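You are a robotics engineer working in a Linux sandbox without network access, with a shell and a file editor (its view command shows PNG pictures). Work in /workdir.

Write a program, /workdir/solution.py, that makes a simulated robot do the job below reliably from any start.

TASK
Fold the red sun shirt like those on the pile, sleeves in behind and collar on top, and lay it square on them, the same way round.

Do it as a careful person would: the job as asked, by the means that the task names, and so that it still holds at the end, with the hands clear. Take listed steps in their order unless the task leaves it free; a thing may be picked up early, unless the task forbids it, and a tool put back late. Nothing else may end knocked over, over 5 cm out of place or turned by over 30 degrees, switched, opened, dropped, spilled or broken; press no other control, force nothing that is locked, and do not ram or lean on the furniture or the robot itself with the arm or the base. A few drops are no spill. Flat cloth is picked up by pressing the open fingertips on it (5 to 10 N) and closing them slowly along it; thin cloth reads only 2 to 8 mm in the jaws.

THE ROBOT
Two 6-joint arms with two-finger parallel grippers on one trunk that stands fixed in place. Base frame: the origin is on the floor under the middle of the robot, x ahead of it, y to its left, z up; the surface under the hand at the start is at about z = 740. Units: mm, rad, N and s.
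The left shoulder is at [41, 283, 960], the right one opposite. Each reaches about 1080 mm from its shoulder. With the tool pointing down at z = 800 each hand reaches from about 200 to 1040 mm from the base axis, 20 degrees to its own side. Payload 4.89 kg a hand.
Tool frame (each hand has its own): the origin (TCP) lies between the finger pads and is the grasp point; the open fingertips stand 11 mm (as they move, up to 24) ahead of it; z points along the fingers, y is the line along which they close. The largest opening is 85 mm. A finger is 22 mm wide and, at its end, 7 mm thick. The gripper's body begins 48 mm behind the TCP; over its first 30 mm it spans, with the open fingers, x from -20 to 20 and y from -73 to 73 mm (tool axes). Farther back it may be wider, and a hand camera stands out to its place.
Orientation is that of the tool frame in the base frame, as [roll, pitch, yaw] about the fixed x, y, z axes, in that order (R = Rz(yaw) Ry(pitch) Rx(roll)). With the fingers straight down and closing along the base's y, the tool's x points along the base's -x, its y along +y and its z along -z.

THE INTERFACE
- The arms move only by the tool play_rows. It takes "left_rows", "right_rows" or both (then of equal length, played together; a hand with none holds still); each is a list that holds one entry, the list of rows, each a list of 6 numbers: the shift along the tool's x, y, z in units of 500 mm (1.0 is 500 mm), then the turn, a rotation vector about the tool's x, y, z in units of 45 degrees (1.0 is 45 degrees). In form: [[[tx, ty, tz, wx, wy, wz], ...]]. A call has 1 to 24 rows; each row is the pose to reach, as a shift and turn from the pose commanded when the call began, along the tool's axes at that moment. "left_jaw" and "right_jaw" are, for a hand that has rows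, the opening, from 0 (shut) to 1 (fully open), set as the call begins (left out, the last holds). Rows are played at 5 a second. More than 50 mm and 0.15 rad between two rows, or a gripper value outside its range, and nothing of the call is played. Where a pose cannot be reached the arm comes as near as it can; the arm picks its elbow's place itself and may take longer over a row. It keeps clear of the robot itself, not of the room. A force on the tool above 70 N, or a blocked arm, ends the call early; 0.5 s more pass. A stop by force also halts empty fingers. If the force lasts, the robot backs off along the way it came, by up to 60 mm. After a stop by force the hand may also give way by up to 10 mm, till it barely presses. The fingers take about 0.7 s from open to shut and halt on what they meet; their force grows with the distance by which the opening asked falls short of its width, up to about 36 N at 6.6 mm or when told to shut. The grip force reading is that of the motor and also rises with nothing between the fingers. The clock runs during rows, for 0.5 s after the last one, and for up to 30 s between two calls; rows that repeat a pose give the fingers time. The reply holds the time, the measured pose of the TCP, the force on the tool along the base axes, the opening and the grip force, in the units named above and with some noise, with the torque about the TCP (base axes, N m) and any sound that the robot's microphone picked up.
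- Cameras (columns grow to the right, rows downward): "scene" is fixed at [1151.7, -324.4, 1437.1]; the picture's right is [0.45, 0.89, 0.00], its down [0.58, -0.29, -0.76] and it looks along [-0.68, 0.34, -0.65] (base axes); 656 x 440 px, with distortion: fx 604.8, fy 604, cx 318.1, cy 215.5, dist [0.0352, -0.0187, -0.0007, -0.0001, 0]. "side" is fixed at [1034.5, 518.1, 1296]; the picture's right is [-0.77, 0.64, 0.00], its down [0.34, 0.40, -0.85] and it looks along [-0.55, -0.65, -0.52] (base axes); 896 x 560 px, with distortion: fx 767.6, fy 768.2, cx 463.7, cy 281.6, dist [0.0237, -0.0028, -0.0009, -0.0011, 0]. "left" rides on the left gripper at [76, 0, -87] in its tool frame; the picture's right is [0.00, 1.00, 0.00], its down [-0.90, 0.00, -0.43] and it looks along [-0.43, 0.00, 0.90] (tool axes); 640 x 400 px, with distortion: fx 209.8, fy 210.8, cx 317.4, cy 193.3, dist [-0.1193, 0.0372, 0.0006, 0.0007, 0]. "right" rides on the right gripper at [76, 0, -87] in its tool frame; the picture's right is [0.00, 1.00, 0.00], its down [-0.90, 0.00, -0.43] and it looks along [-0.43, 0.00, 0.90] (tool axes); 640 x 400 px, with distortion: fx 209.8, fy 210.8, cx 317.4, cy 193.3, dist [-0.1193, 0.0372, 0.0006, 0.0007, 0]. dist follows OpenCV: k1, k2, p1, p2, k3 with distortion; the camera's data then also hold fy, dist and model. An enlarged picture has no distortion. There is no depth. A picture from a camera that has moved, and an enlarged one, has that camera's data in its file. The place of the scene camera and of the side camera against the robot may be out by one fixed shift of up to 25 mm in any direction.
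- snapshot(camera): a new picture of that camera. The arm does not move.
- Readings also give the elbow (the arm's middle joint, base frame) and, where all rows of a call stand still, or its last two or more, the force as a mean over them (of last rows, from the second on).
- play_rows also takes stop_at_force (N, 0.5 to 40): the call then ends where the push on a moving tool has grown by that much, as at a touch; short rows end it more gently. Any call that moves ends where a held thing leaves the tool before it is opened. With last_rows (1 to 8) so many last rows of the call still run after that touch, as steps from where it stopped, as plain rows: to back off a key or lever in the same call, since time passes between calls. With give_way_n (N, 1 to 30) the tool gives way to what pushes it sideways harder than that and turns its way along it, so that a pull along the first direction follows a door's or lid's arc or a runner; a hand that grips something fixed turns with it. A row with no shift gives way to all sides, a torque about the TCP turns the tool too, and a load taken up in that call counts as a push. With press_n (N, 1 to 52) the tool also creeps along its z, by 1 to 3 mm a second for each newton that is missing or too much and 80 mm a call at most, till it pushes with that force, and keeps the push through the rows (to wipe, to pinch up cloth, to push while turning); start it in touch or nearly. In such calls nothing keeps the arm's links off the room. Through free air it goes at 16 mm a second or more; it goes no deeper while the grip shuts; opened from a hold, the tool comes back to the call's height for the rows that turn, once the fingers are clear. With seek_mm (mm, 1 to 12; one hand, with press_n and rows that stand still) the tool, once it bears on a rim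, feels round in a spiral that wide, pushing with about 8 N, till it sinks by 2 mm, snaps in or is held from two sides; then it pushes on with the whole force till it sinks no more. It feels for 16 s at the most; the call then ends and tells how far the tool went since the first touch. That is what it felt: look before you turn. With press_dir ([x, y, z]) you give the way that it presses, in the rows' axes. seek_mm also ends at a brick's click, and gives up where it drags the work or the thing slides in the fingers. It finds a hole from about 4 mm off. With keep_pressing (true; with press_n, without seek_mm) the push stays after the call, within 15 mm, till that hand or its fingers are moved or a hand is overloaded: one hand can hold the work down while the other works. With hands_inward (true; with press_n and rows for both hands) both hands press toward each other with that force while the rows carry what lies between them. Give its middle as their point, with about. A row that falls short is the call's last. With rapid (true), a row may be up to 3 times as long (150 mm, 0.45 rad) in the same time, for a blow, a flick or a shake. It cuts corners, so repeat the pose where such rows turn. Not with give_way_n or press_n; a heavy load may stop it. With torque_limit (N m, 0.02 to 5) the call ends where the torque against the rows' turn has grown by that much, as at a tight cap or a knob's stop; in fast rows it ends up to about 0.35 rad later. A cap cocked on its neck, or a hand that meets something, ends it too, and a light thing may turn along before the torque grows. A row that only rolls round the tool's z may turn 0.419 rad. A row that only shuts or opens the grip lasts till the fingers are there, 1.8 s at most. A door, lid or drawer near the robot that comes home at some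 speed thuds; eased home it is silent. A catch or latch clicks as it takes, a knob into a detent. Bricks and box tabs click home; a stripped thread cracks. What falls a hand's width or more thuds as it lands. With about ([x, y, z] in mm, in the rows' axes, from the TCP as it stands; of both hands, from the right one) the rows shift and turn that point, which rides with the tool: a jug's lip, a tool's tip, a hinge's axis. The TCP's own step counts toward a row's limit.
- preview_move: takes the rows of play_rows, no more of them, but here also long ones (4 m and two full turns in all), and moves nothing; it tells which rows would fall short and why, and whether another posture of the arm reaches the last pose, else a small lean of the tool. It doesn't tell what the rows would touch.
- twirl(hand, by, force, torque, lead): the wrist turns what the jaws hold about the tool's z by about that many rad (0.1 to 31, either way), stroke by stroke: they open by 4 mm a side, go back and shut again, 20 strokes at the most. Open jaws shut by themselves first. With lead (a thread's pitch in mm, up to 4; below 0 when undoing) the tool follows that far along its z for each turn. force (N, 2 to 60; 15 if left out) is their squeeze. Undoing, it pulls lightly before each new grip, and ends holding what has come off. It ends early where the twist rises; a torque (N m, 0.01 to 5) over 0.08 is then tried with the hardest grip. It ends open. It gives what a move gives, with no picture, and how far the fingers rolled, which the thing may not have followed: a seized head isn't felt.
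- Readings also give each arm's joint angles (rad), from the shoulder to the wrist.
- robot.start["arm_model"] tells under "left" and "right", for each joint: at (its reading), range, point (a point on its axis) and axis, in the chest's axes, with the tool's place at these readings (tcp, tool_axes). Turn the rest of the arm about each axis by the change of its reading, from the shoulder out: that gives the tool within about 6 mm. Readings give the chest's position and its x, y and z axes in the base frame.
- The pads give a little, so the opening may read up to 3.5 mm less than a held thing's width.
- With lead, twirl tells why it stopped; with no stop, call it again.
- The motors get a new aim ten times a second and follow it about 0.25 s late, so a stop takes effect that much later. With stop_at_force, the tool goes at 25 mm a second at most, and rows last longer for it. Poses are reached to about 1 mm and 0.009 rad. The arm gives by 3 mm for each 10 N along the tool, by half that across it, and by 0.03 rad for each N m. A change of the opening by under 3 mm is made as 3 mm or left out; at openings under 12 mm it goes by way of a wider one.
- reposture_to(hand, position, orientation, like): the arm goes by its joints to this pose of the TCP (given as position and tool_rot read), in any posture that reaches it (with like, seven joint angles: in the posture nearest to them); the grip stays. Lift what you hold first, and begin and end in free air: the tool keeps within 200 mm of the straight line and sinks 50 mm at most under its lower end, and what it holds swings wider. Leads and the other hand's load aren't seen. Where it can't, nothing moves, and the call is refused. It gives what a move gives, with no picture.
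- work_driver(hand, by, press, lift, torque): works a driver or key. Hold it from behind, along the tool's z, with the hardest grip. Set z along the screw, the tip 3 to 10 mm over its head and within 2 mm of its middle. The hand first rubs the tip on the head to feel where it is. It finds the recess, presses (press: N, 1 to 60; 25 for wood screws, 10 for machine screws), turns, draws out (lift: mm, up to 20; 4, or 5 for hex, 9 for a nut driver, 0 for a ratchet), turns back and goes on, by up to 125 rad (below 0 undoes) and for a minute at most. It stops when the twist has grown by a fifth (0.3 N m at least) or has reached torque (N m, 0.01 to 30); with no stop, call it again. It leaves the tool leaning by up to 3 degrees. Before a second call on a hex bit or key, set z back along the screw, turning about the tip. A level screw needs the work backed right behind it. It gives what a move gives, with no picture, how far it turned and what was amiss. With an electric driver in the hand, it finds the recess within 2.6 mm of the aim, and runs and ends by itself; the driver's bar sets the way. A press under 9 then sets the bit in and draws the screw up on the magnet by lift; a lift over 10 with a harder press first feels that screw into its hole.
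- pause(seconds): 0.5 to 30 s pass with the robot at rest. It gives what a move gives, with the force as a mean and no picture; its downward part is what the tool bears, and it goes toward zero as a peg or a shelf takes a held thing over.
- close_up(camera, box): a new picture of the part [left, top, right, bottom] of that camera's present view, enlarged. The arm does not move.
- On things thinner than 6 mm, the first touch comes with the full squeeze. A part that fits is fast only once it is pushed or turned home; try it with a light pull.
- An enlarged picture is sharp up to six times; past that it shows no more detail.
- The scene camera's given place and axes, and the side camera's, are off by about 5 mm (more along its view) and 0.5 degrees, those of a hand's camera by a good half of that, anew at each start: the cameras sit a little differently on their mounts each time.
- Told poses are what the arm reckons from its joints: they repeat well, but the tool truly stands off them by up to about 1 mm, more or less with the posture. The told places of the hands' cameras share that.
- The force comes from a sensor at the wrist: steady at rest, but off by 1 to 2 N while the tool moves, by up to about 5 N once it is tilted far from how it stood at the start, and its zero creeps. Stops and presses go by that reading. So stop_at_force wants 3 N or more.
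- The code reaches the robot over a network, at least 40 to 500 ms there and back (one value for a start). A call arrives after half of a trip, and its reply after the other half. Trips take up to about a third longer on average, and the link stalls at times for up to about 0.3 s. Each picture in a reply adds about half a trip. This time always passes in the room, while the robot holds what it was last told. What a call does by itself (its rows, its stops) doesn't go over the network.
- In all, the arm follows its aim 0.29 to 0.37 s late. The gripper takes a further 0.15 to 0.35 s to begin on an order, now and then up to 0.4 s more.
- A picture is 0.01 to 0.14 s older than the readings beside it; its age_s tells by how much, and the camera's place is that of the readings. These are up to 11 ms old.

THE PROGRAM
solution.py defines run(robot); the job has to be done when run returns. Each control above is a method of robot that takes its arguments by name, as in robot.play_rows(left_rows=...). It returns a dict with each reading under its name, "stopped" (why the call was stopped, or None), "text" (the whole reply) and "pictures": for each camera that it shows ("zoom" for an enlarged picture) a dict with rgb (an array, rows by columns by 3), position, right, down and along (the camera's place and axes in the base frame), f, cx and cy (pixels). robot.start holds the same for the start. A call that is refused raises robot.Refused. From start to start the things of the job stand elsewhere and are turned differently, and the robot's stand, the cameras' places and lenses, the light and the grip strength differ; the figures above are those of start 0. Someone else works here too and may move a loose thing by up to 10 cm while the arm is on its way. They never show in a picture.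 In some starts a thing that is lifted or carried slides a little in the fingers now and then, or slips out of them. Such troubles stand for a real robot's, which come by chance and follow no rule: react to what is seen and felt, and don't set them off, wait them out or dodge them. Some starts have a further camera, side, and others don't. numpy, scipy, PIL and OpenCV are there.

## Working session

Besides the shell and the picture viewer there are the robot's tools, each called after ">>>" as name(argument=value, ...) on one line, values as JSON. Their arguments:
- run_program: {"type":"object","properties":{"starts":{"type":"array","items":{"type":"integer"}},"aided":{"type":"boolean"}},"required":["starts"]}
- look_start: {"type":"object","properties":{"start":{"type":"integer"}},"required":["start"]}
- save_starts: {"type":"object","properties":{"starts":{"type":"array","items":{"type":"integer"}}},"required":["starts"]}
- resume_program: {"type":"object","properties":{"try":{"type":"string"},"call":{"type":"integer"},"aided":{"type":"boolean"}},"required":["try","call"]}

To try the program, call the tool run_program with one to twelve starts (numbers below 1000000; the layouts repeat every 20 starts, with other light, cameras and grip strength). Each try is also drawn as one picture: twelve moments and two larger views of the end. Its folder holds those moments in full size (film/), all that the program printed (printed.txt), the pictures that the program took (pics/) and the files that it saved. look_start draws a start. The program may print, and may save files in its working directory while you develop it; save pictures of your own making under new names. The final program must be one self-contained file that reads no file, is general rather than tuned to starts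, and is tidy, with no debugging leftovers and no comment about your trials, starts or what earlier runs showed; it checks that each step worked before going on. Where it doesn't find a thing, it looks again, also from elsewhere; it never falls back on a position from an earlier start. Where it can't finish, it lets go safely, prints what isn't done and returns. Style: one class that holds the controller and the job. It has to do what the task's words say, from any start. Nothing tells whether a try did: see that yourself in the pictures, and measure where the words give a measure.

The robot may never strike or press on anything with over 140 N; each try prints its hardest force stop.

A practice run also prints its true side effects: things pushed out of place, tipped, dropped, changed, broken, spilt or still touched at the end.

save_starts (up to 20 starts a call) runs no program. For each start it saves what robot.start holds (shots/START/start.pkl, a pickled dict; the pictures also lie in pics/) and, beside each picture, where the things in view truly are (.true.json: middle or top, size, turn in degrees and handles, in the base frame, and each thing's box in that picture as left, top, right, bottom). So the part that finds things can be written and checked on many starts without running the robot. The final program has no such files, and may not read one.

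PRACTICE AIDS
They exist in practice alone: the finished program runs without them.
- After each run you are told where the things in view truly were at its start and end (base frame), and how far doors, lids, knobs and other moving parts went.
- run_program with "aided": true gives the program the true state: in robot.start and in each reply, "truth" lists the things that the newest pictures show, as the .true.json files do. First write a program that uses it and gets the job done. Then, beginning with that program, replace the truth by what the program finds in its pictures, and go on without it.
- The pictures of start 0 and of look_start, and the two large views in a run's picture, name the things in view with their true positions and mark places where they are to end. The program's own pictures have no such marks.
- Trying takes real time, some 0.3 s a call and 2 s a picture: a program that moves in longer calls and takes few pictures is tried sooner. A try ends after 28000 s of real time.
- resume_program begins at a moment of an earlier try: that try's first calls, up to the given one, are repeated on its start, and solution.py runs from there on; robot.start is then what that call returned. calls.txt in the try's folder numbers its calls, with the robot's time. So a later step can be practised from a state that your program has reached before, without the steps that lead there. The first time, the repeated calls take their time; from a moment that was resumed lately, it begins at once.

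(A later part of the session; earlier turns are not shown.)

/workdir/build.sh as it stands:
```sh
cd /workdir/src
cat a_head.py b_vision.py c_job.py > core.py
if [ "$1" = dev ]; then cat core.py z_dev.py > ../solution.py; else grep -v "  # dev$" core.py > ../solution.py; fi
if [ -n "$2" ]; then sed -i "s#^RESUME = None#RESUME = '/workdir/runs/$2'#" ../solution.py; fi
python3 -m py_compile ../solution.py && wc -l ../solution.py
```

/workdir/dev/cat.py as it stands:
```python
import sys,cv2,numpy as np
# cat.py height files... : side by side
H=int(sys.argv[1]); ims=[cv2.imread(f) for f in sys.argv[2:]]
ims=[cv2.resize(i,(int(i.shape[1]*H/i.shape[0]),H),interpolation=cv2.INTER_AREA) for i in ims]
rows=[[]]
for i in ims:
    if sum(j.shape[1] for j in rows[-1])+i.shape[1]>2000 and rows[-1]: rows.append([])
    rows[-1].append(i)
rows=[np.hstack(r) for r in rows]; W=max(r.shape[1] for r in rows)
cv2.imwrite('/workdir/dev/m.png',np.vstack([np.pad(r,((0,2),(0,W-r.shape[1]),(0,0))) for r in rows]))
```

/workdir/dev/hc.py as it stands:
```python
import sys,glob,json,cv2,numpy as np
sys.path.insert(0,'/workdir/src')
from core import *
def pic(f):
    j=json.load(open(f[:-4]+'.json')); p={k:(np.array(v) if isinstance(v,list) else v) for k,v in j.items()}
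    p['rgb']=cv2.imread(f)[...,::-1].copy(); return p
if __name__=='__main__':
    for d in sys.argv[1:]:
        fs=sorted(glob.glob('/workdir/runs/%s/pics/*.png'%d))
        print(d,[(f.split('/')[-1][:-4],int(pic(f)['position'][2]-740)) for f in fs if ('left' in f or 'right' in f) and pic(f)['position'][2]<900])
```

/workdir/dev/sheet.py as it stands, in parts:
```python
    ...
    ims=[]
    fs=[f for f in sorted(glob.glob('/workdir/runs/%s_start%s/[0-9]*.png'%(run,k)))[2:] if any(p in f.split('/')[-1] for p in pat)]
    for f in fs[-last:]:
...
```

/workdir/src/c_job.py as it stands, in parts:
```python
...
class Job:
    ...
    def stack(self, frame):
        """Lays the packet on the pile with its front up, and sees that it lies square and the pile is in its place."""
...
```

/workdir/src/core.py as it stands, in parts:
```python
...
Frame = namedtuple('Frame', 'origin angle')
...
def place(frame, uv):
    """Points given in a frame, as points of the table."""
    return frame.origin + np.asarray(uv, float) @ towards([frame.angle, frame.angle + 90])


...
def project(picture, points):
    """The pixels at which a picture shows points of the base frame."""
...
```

```bash
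cd /workdir && cat dev/rays.py | head -70; cat src/z_dev.py | head -190
```

```text
from hc import *
import re
def phase(view,sun,lo=26,hi=44):
    r=distance(GRID,sun); ring=(r>lo)&(r<hi)
    off=GRID[ring]-sun; a=np.arctan2(off[:,1],off[:,0])
    g=view[ring][:,1]; g=g-g.mean()
    z=(g*np.exp(12j*a)).sum()
    return np.degrees(np.angle(z))/12, abs(z)/np.abs(g).sum()
def pairs(d):
    ps=[(int(f.split('/')[-1][:3]),pic(f)) for f in sorted(glob.glob(d+'/pics/*right.png'))]
    return [(b[0],a[1],b[1]) for a,b in zip(ps,ps[1:]) if b[0]-a[0]==2 and abs(distance(a[1]['position'],b[1]['position'])-110)<4]
def stereo(pictures):
    suns=[]
    for p in pictures:
        s=find_suns(plan_view(p,50))
        if not s: return None
        suns.append(min(s,key=lambda x:distance(x,p['position'][:2])))
    h=min(np.arange(-10,150,.5),key=lambda h:distance(*(seen_at(p,s,50,h) for p,s in zip(pictures,suns))))
    return h,seen_at(pictures[0],suns[0],50,h)
if __name__=='__main__':
  for d in sorted(glob.glob('/workdir/runs/03[456]_*'))+['/workdir/runs/040_start10']:
    out=[]
    for n,a,b in pairs(d):
        r=stereo([a,b])
        if not r: continue
        h,s=r
        v=(plan_view(a,h)+plan_view(b,h))/2
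        fr=find_print(v,s,130)
        if fr is None: out.append('none'); continue
        sun=fr.origin
        letters=lettering(v, morph(cloth_mask(v), cv2.MORPH_ERODE, 3) & (np.abs(distance(GRID, sun) - 72) < 28))
        rough=bearing(sun-letters.mean(0))
        ph,q=phase(v,sun)
        if h>45 or not out: out.append('%d h%2.0f svd %5.1f rough %5.1f ray %5.1f q%.2f'%(n,h,fr.angle,rough,fr.angle+wrap(ph-fr.angle,30),q))
    print(d[14:]); print('\n'.join('   '+o for o in out))


# ===== development wrapper =====
import sys, time, pickle, os, traceback
RESUME = None
HEM_FACES = {'pair': 0, 'hem': -90}
TROUBLES = 9
BARE = False
ROUNDS = 28


def _r(x):
    return np.round(np.asarray(x, float)).astype(int).tolist()


def _pile(p):
    if len(p) == 6:
        return Pile(Frame(p[0], p[1][1]), p[2], p[2] - 6, p[3], p[4])
    if np.ndim(p[4]):
        return Pile(Frame(*p[0]), p[1], p[1] - 6, p[2], p[3])
    return Pile(Frame(*p[0]), *p[1:])


class Dev(Job):
    n = 0
    calls = 0

    def ask(s, control, **a):
        s.calls += 1
        r = Job.ask(s, control, **a)
        if control == 'snapshot':
            s.wide = r['pictures'][a['camera']]; s.views = getattr(s, 'views', [])[-1:] + [s.wide]
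        if control == 'close_up':
            s.zoom = r['pictures']['zoom']
        for t in r.get('truth') or []:
            if 'own_corners' in t:
                s.truth = t
            else:
                s.others = {**getattr(s, 'others', {}), t['name']: t}
        return r

    def play(s, rows, jaws=None, **how):
        t = time.time(); ok = Job.play(s, rows, jaws, **dict(how)); r = s.reply
        print('    play', s.calls, len(rows), {k: v for k, v in how.items() if k != 'press_dir'} or '', 't', r['time'],
              *['%s %s yaw%.0f lean%.0f e%.0f w%s' % (h[0].upper(), _r(s.measured(h)[0] - [0, 0, 740]), s.yaw(h), np.hypot(*yaw_and_lean(s.pose[h][1])[1]),
                                              np.linalg.norm(s.measured(h)[0] - rows[-1][h][0]), r[h + '_width']) for h in rows[0]],
              (r['stopped'] or '')[:70] if 'stop_at_force' not in how else '', 'real %.0f' % (time.time() - t))
        for l in r['text'].split('\n'):
            if 'reach' in l or 'sound' in l or 'heard' in l:
                print('   !', l[:200])
        return ok

    def picture(s, view, name, marks=()):
        im = np.ascontiguousarray(view[:400, :840][::-1, ::-1, ::-1].astype('u1'))
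        px = lambda p: (int((600 - p[1]) / CELL), int((1160 - p[0]) / CELL))
        for p, c in marks:
            cv2.circle(im, px(p), 4, c, 1)
        s.n += 1
        cv2.imwrite('%02d_%s.png' % (s.n, name), im)

    def look(s, height=6.0):
        Job.look(s, height)
        g = s.sight; marks = []
        t = getattr(s, 'truth', None)
        if t:
            marks = list(zip([*t['own_corners'], t['neck']], [(0, 255, 0)] * 2 + [(255, 0, 0)] * 2 + [(255, 255, 255)]))
        name = str(s.laid) if height == 6 else 'fold'
        s.picture(g.view[:, 280:][:, :560].repeat(1, 0) if 0 else g.view, name, marks)
        state = {k: getattr(s, k) for k in ('near_edge', 'left_edge', 'laid', 'held')}
        state['pile'] = (tuple(s.pile.sun), *s.pile[1:]); state['home'] = s.home and (tuple(s.home.sun), *s.home[1:])
        pickle.dump(dict(p=s.wide, z=s.zoom, height=height, state=state, truth=t, calls=s.calls), open('st%02d.pkl' % s.n, 'wb'))
        if height == 6:
            fr, flat = fit_flat(g)
            print('LOOK', s.n, 'call', s.calls, 't', s.reply['time'], s.laid, 'sun' * int(g.sun) + '/' + 'letters' * int(g.letters), 'flat %.2f' % flat, _r(fr.origin), round(fr.angle),
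                  'sleeves', [('%.2f' % a, _r(b)) for a, b, c in find_sleeves(g)],
                  'hem %.2f %.0f' % find_hem(g, HEM_FACES[s.laid]) if s.laid in HEM_FACES else '')
        else:
            print('LOOK', s.n, 'call', s.calls, 't', s.reply['time'], 'fold')
        if t:
            print('  truth', [_r(c[:2]) for c in t['own_corners']], _r(t['neck']), t['lies_open'])

    def find_packet(s, frame):
        try:
            return Job.find_packet(s, frame)
        finally:
            s.picture(s.sight.view, 'packet')

    def view_stack(s, near):
        r = Job.view_stack(s, near)
        print('STACK', r and (_r(r[0].origin), round(r[0].angle, 1), float(r[1])), 'call', s.calls)
        return r

    def overhang(s):
        s.views = []
        try:
            return Job.overhang(s)
        finally:
            uu, vv = np.meshgrid(np.arange(275, -45, -.8), np.arange(140, -140, -.8), indexing='ij')
            xy = place(s.pile.fold, np.stack([uu, vv], -1)); ims = []
            for p in s.views:
                px = project(p, np.concatenate([xy, np.full(xy.shape[:2] + (1,), 752 + s.pile.seen_height)], -1)).astype('f4')
                ims.append(cv2.remap(p['rgb'], px[..., 0], px[..., 1], cv2.INTER_CUBIC)[..., ::-1])
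            im = np.ascontiguousarray(np.where((vv > 0)[..., None], ims[0], ims[-1]))
            q = lambda u, v: (int((140 - v) / .8), int((275 - u) / .8))
            cv2.rectangle(im, q(s.pile.length, s.pile.half_width), q(0, -s.pile.half_width), (0, 255, 0), 1)
            s.k = getattr(s, 'k', 0) + 1
            cv2.imwrite('s%02d_over.png' % s.k, im)

    def draw_pile_near(s, holds):
        Job.draw_pile_near(s, holds)
        if BARE:
            s.overhang()

    def shot(s, name, centre, half=170, cam=None):
        cam = cam or s.cam
        p = s.robot.snapshot(camera=cam)['pictures'][cam]; s.calls += 2
        c = np.asarray(centre, float); px = project(p, c); r = p['f'] * half / np.linalg.norm(c - p['position'])
        H, W = p['rgb'].shape[:2]
        box = [int(np.clip(v, 0, m)) for v, m in zip((px[0] - r * 1.4, px[1] - r, px[0] + r * 1.4, px[1] + r), (W, H, W, H))]
        if min(box[2] - box[0], box[3] - box[1]) < 40:
            return
        z = s.robot.close_up(camera=cam, box=box)['pictures']['zoom']
        s.k = getattr(s, 'k', 0) + 1
        cv2.imwrite('s%02d_%s.png' % (s.k, name), z['rgb'][..., ::-1])

    def carry(s, hands, *ways, step=45.0):
        Job.carry(s, hands, *ways, step=step)
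        if step == 32:
            s.shot('hang', (s.pose['right'][0] + s.pose['left'][0]) / 2 - [0, 0, 130], 170, s.cam)

    def let_go(s):
        if sys.exc_info()[1]:
            print('TROUBLE', sys.exc_info()[1])
            s.troubles = getattr(s, 'troubles', 0) + 1
            if s.troubles > TROUBLES:
                s.rounds = ROUNDS
        Job.let_go(s)


def _traced(name):
    def call(s, *a, **k):
        show = lambda x: (round(float(x), 1) if np.ndim(x) == 0 else _r(x)) if isinstance(x, (np.ndarray, float, np.floating)) else \
            [show(y) for y in x] if isinstance(x, (list, tuple)) else '..' if isinstance(x, dict) else x
        print('  >', name, show(list(a)))
        r = getattr(Job, name)(s, *a, **k)
        if r is not None and r is not True:
            print('  <', name, show(r))
        return r
    return call


for _name in 'measure_pile feel_height lay_by_one lay_by_two lay_by_hem hang turn_over fold_side slide_shirt_near turn_cuff_in fold_sides fold_hem stack clear_pile push_pile_back'.split():
    setattr(Dev, _name, _traced(_name))


def after(job):
    pass


def run(robot):
    sys.stdout = open('log.txt', 'w', buffering=1)
    RESUME = globals()['RESUME'] if robot.start['time'] > 1 else None
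    try:
        if RESUME:
            robot.start.setdefault('arm_model', pickle.load(open('/workdir/shots/0/start.pkl', 'rb'))['arm_model'])
        job = Dev(robot)
        job.cam = 'side' if RESUME or 'side' in robot.start['pictures'] else 'scene'
        if RESUME:
            state = pickle.load(open(RESUME, 'rb'))['state']
            state['pile'] = _pile(state['pile']); state['home'] = state.get('home') and _pile(state['home'])
            state['laid'] = {'turn': 'hem'}.get(state['laid'], state['laid'])
            job.__dict__.update(state); job.survey = lambda: None
        job.run()

        print('TRUTH', getattr(job, 'truth', None))
        print('OTHERS', [t for k, t in getattr(job, 'others', {}).items() if 'shirt' in k or 'pile' in k])
        after(job)
        print('END t', job.reply['time'], 'edges', job.near_edge, job.left_edge)
    except Exception:
        print(traceback.format_exc())
```

```bash
cd /workdir && cat > dev/fin.py <<'E'
# fin.py RUN "start:px,py,turned" ... : final top views (two half views) with the true top pile shirt outline + scene end view
from hc import *
run=sys.argv[1]; out=[]
for a in sys.argv[2:]:
    st,r=a.split(':'); px,py,t=map(float,r.split(','))
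    d='/workdir/runs/%s_start%s'%(run,st)
    ps=[pic(f) for f in sorted(glob.glob(d+'/pics/*right.png'),key=lambda f:int(f.split('/')[-1].split('_')[0]))[-2:]]
    fr=Frame(np.array([px,py]),t+90)
    uu,vv=np.meshgrid(np.arange(165,-165,-.7),np.arange(145,-145,-.7),indexing='ij')
    xy=place(fr,np.stack([uu,vv],-1)); ims=[]
    for p in ps:
        q=project(p,np.concatenate([xy,np.full(xy.shape[:2]+(1,),794.)],-1)).astype('f4')
        ims.append(cv2.remap(p['rgb'],q[...,0],q[...,1],cv2.INTER_CUBIC)[...,::-1])
    im=np.ascontiguousarray(np.where((vv>0)[...,None],ims[0],ims[1]))
    q=lambda u,v:(int((145-v)/.7),int((165-u)/.7))
    cv2.rectangle(im,q(114.5,94.5),q(-114.5,-94.5),(0,255,0),1)
    cv2.rectangle(im,q(139.5,119.5),q(-139.5,-119.5),(0,255,255),1)
    cv2.putText(im,st,(5,18),0,.6,(255,255,255),2)
    out.append(im)
while len(out)%4: out.append(out[0]*0)
cv2.imwrite('/workdir/dev/m.png',np.vstack([np.hstack(out[i:i+4]) for i in range(0,len(out),4)]))
E
cd dev && python3 fin.py 045 400:832,-353,-72 401:831,-305,-92 403:871,-261,-84 404:816,-356,-72 407:828,-332,-101 408:810,-255,-63 409:841,-252,-75 412:858,-259,-113 415:874,-269,-86 416:928,-301,-107 417:923,-264,-108 419:893,-244,-121
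```

```text
(no output)
```

View /workdir/dev/m.png

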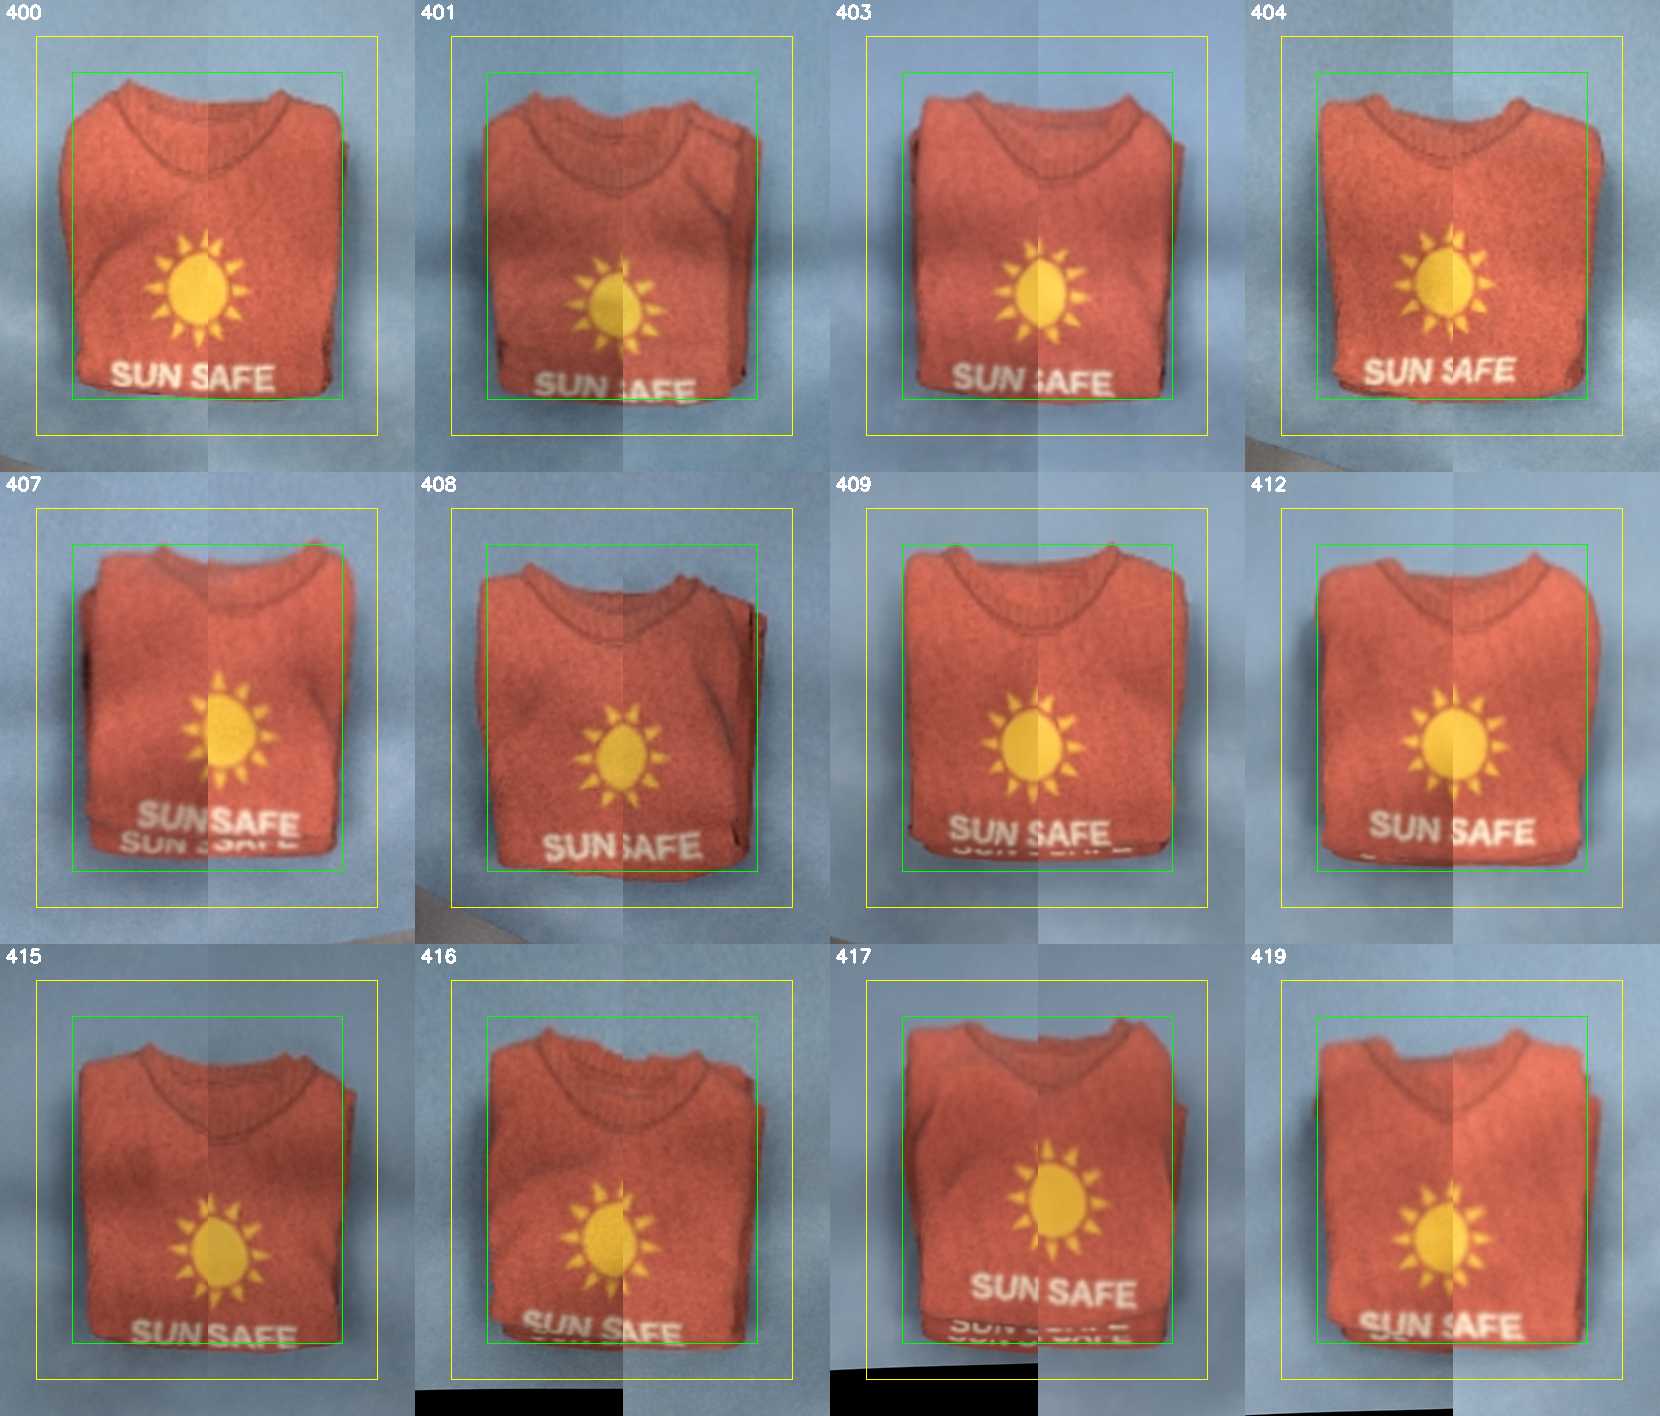

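```bash
cd /workdir && cat > dev/ct.py <<'E'
import sys
L=[l.split() for l in open('/workdir/runs/%s/calls.txt'%sys.argv[1])]
t0=0; s=''
for l in L:
    t=float(l[1]); n=l[3]
    if n=='play_rows': s+='%s:%.1f '%(l[0],t-t0)
    elif n=='snapshot': s+='[S] '
    else: s+='[Z t=%.0f]\n'%t
    t0=t
print(s)
E
python3 dev/ct.py 045_start415; echo; python3 dev/ct.py 045_start416; cat runs/045_start415/pics/091_left.json
```

```text
1:2.4 [S] [S] 4:1.7 [S] 6:1.7 [S] 8:2.3 9:1.9 10:1.2 11:2.0 12:1.6 [S] [Z t=16]
15:3.6 16:1.2 17:2.6 18:2.4 19:5.7 20:3.0 21:1.6 22:1.2 23:2.8 [S] [Z t=40]
26:3.4 27:1.2 28:2.2 29:2.2 30:2.1 31:2.2 32:3.2 33:3.1 34:5.6 35:1.4 36:1.8 37:1.4 38:2.8 [S] [Z t=73]
41:3.9 42:1.2 43:2.2 44:6.0 45:2.0 46:6.0 47:4.0 48:2.8 49:2.4 50:5.6 51:2.4 52:1.8 53:1.2 54:2.8 [S] [Z t=118]
57:3.3 58:1.2 59:2.1 60:2.2 61:2.1 62:2.4 63:3.3 64:2.9 65:5.6 66:1.8 67:1.8 68:1.4 69:2.8 [S] [Z t=151]
72:4.2 73:2.1 74:2.1 75:2.1 76:2.7 77:1.0 78:1.9 79:6.0 80:2.2 81:2.4 82:3.2 83:2.4 84:5.6 85:1.8 86:1.8 87:1.4 88:2.9 [S] [Z t=198]
91:3.4 92:1.2 93:2.1 94:6.0 95:2.1 96:2.4 97:3.2 98:2.4 99:6.0 100:5.6 101:1.9 102:1.8 103:1.2 104:4.4 [S] [Z t=242]
107:4.5 108:1.2 109:2.2 110:3.6 111:2.1 112:6.0 113:3.5 114:1.8 115:1.2 116:3.8 117:2.9 118:3.0 119:1.2 120:2.5 121:1.3 122:2.8 [S] [Z t=286]
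125:4.4 126:1.2 127:2.0 128:2.2 129:2.1 130:6.0 131:3.6 132:1.8 133:1.2 134:3.8 [S] [Z t=314]
137:3.2 138:1.2 139:2.3 140:2.1 141:2.5 142:2.6 143:5.6 144:1.8 145:1.4 146:4.7 [S] 148:4.3 [S] 150:1.7 [S] 152:1.6 [S] 154:2.1 [S] 156:3.7 [S] 158:4.2 159:1.2 160:2.3 161:3.1 162:2.3 163:1.8 164:6.9 165:3.3 166:5.8 167:1.6 168:2.5 169:4.6 170:4.5 [S] 172:1.6 [S] 174:1.7 [S] 176:2.1 [S] 178:1.7 

1:1.9 [S] [S] 4:1.8 [S] 6:1.6 [S] 8:2.3 9:1.9 10:1.2 11:1.9 12:2.2 [S] [Z t=16]
15:4.4 16:1.9 17:2.6 18:6.0 19:5.6 20:2.9 21:2.2 22:1.1 23:2.8 [S] [Z t=46]
26:4.1 27:1.9 28:2.2 29:2.3 30:2.2 31:2.3 32:4.5 33:2.7 34:5.7 35:1.9 36:1.7 37:1.4 38:3.6 [S] [Z t=83]
41:4.1 42:2.0 43:2.1 44:2.2 45:2.0 46:2.1 47:3.2 48:1.9 49:6.8 50:5.6 51:2.6 52:2.5 53:2.0 54:4.4 [S] [Z t=127]
57:4.4 58:1.1 59:2.1 60:1.6 61:2.1 62:2.2 63:3.9 64:1.7 65:1.3 66:3.8 67:2.9 68:3.1 69:1.1 70:2.5 71:1.3 72:2.8 [S] [Z t=166]
75:4.4 76:1.1 77:2.0 78:2.1 79:2.1 80:1.8 81:3.7 82:1.8 83:1.3 84:3.8 [S] [Z t=190]
87:3.3 88:1.2 89:2.2 90:2.2 91:2.5 92:2.1 93:5.6 94:1.7 95:2.0 96:4.4 [S] 98:3.9 [S] 100:1.8 [S] 102:3.2 103:2.9 104:1.1 105:2.6 106:1.1 107:1.9 [S] 109:1.6 [S] 111:2.3 [S] 113:2.9 [S] 115:4.2 [S] 117:5.2 118:2.0 119:2.3 120:1.9 121:2.3 122:3.2 123:5.9 124:1.8 125:5.6 126:1.7 127:2.4 128:4.8 129:4.5 [S] 131:1.8 [S] 133:1.6 [S] 135:2.9 [S] 137:2.1 138:4.3 139:1.7 140:1.6 141:2.1 [S] 143:1.6 [S] 145:2.3 [S] 147:2.9 [S] 149:2.5 
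{"position": [709.8, 200.5, 1268.4], "right": [-0.006, 1.0, -0.003], "down": [0.8348, 0.0067, 0.5505], "along": [0.5505, 0.0008, -0.8348], "f": 209.8, "cx": 317.4, "cy": 193.3, "fy": 210.8, "dist": [-0.1193, 0.0372, 0.0006, 0.0007, 0], "model": "radial", "age_s": 0.122}
```

```bash
cd /workdir && python3 dev/cat.py 300 $(ls runs/045_start415/pics/*zoom.png)
```

```text
(no output)
```

View /workdir/dev/m.png

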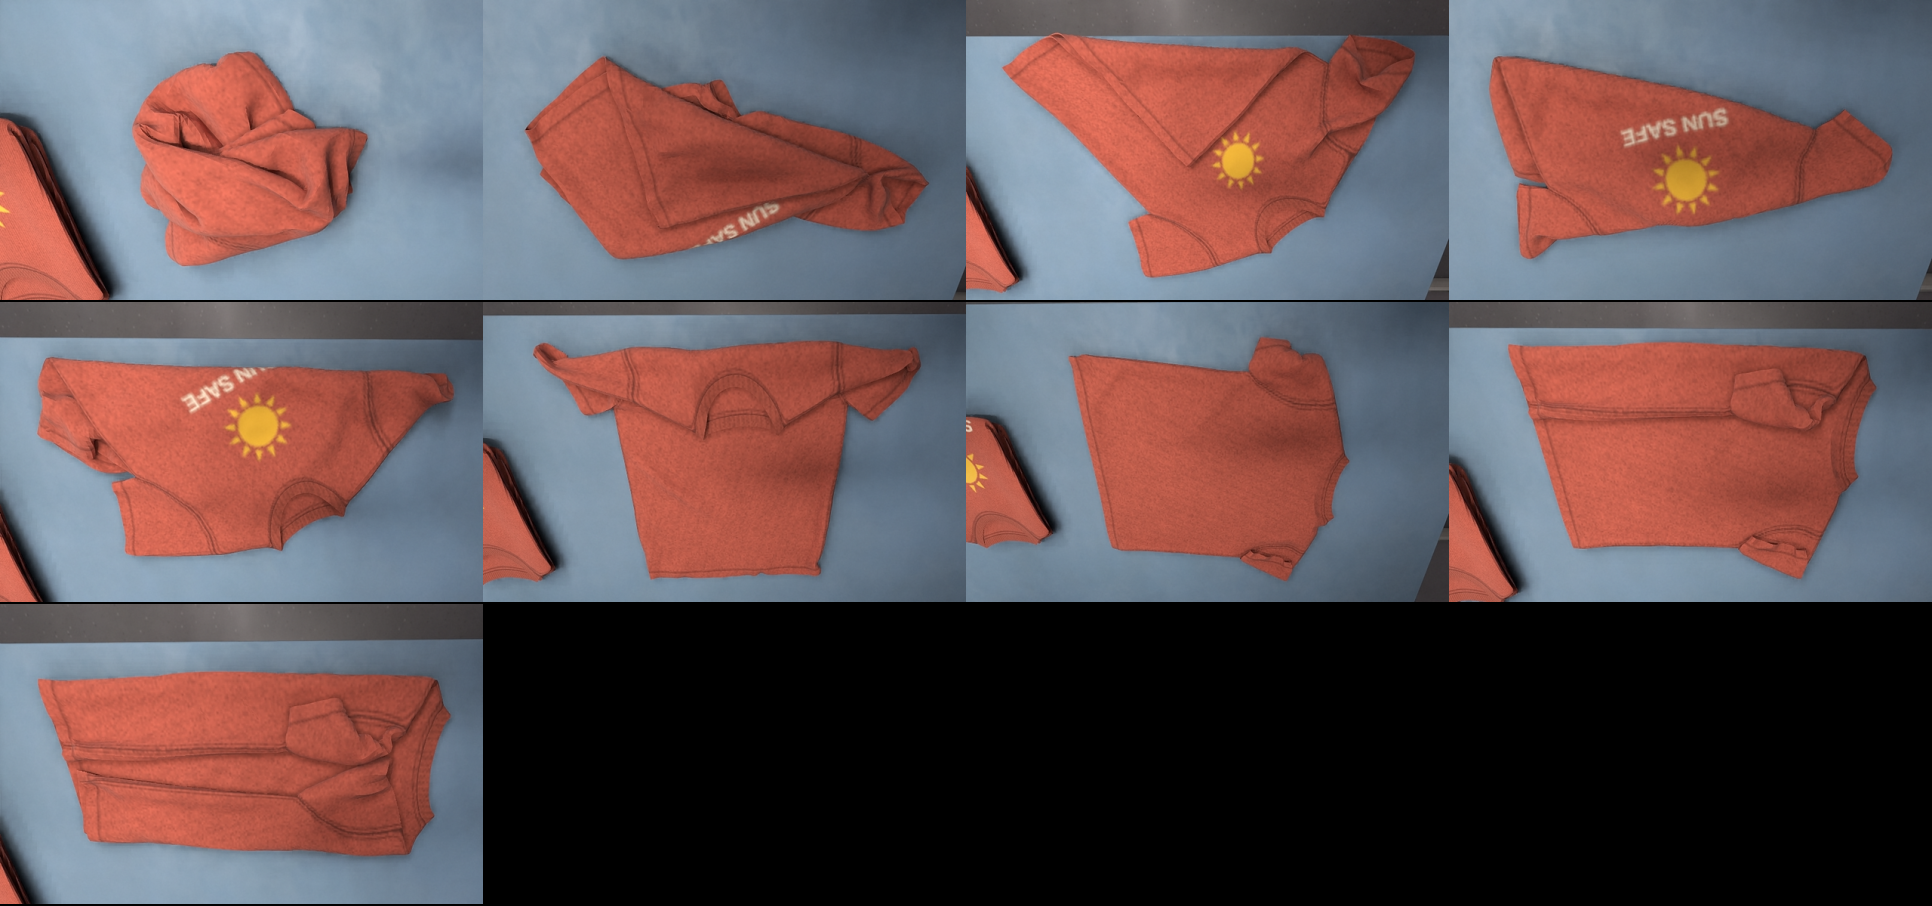

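```bash
cd /workdir && cp solution.py final_045.py && cat > solution.py <<'E'
def run(robot):
    print(robot.start['stopped'])
    print(robot.start['text'][:1500])
E
```

```text
(no output)
```

>>> resume_program(try="045_start415", call=48)

```text
start 415: the program ran to its end; ended at 101 s after 0 calls; force stops 1, the hardest at 70 N; side effects: shirt is still touched; picture: runs/046_start415/film.png
truly, at the start (base frame, mm): red sun shirt middle [822.0, 9.0, 766.0], its own corners (two of the hem, then the upper outer ends) [[840.0, 1.0, 741.0], [806.0, 60.0, 741.0], [784.0, 96.0, 745.0], [888.0, -64.0, 741.0]], the middle of its top edge [822.0, 124.0, 741.0], 24% lying open; folded sun shirt middle [874.0, -269.0, 771.0], turned -86.0 degrees; folded sun shirt middle [887.0, -274.0, 750.0], turned -89.0 degrees
truly, at the end (base frame, mm): red sun shirt middle [817.0, 415.0, 920.0], its own corners (two of the hem, then the upper outer ends) [[847.0, 536.0, 884.0], [820.0, 449.0, 742.0], [870.0, 288.0, 742.0], [816.0, 363.0, 1192.0]], the middle of its top edge [850.0, 425.0, 950.0], 15% lying open
stopped in row 7 (right hand): the force on the tool passed its limit at 70 N (the readings are from after the stop); the commanded pose is now the measured one
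time: 101.4
left_position: [810.9, 363.8, 1217.9]
left_tool_rot: [-3.129, 0.18, 3.056]
left_ft_force: [0.6, 0.3, 0.1]
left_ft_torque: [-0.01, 0.08, 0.0]
left_width: 2.0
left_grasp_force: 5.7
left_joint angles: [-0.12, 0.559, 0.0, 0.707, 1.438, 1.522, -0.202]
left_elbow: [284.2, 440.1, 1320.9]
right_position: [766.8, -149.5, 1218.2]
right_tool_rot: [3.046, 0.148, 3.041]
right_ft_force: [-0.1, -0.3, 0.0]
right_ft_torque: [0.03, -0.01, 0.0]
right_width: 0.0
right_grasp_force: 6.9
right_joint angles: [0.171, 0.576, 0.0, 0.675, 1.419, 1.518, 0.271]
right_elbow: [287.0, -374.1, 1316.2]
left joints allow a turn about the tool's z of: [2.793, -3.142]
right joints allow a turn about the tool's z of: [2.793, -3.316]
chest position: [-0.1, -0.3, 959.9]
chest axes: [[1.0, 0.0, 0.0001], [0.0, 1.0, 0.0004], [-0.0001, -0.0004, 1.0]]
stops so far: 1, the hardest at 70 N
stopped in row 7 (right hand): the force on the tool passed its limit at 70 N (the readings are from after the stop); the commanded pose is now the measured one
```

>>> resume_program(try="045_start415", call=33)

```text
start 415: the program ran to its end; ended at 60 s after 0 calls; force stops 0; side effects: shirt is still touched; picture: runs/047_start415/film.png
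truly, at the start (base frame, mm): red sun shirt middle [822.0, 9.0, 766.0], its own corners (two of the hem, then the upper outer ends) [[840.0, 1.0, 741.0], [806.0, 60.0, 741.0], [784.0, 96.0, 745.0], [888.0, -64.0, 741.0]], the middle of its top edge [822.0, 124.0, 741.0], 24% lying open; folded sun shirt middle [874.0, -269.0, 771.0], turned -86.0 degrees; folded sun shirt middle [887.0, -274.0, 750.0], turned -89.0 degrees
truly, at the end (base frame, mm): red sun shirt middle [794.0, 112.0, 1115.0], its own corners (two of the hem, then the upper outer ends) [[817.0, 73.0, 1092.0], [762.0, -152.0, 1196.0], [791.0, -14.0, 915.0], [835.0, 363.0, 1201.0]], the middle of its top edge [791.0, 235.0, 987.0], 23% lying open
stopped in row 7 (left hand): the force on the tool changed by as much as was asked; the commanded pose now lies on the row's line, as far along as the tool got
time: 59.9
left_position: [810.2, 368.2, 1217.6]
left_tool_rot: [-3.133, 0.174, 3.058]
left_ft_force: [-0.1, -1.5, 0.4]
left_ft_torque: [-0.1, 0.02, 0.01]
left_width: 2.0
left_grasp_force: 23.0
left_joint angles: [-0.124, 0.559, 0.0, 0.705, 1.433, 1.525, -0.206]
left_elbow: [284.2, 441.1, 1320.9]
right_position: [765.7, -152.2, 1217.7]
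right_tool_rot: [3.081, 0.159, -3.057]
right_ft_force: [0.1, 2.0, -0.1]
right_ft_torque: [0.07, 0.0, 0.01]
right_width: 3.3
right_grasp_force: 22.5
right_joint angles: [0.169, 0.572, 0.0, 0.679, 1.415, 1.522, 0.084]
right_elbow: [286.0, -374.1, 1317.2]
left joints allow a turn about the tool's z of: [2.793, -3.142]
right joints allow a turn about the tool's z of: [2.967, -3.142]
chest position: [-0.0, 0.0, 959.9]
chest axes: [[1.0, 0.0, 0.0], [0.0, 1.0, 0.0], [0.0, 0.0, 1.0]]
stopped in row 7 (left hand): the force on the tool changed by as much as was asked; the commanded pose now lies on the row's line, as far along as the tool got
```

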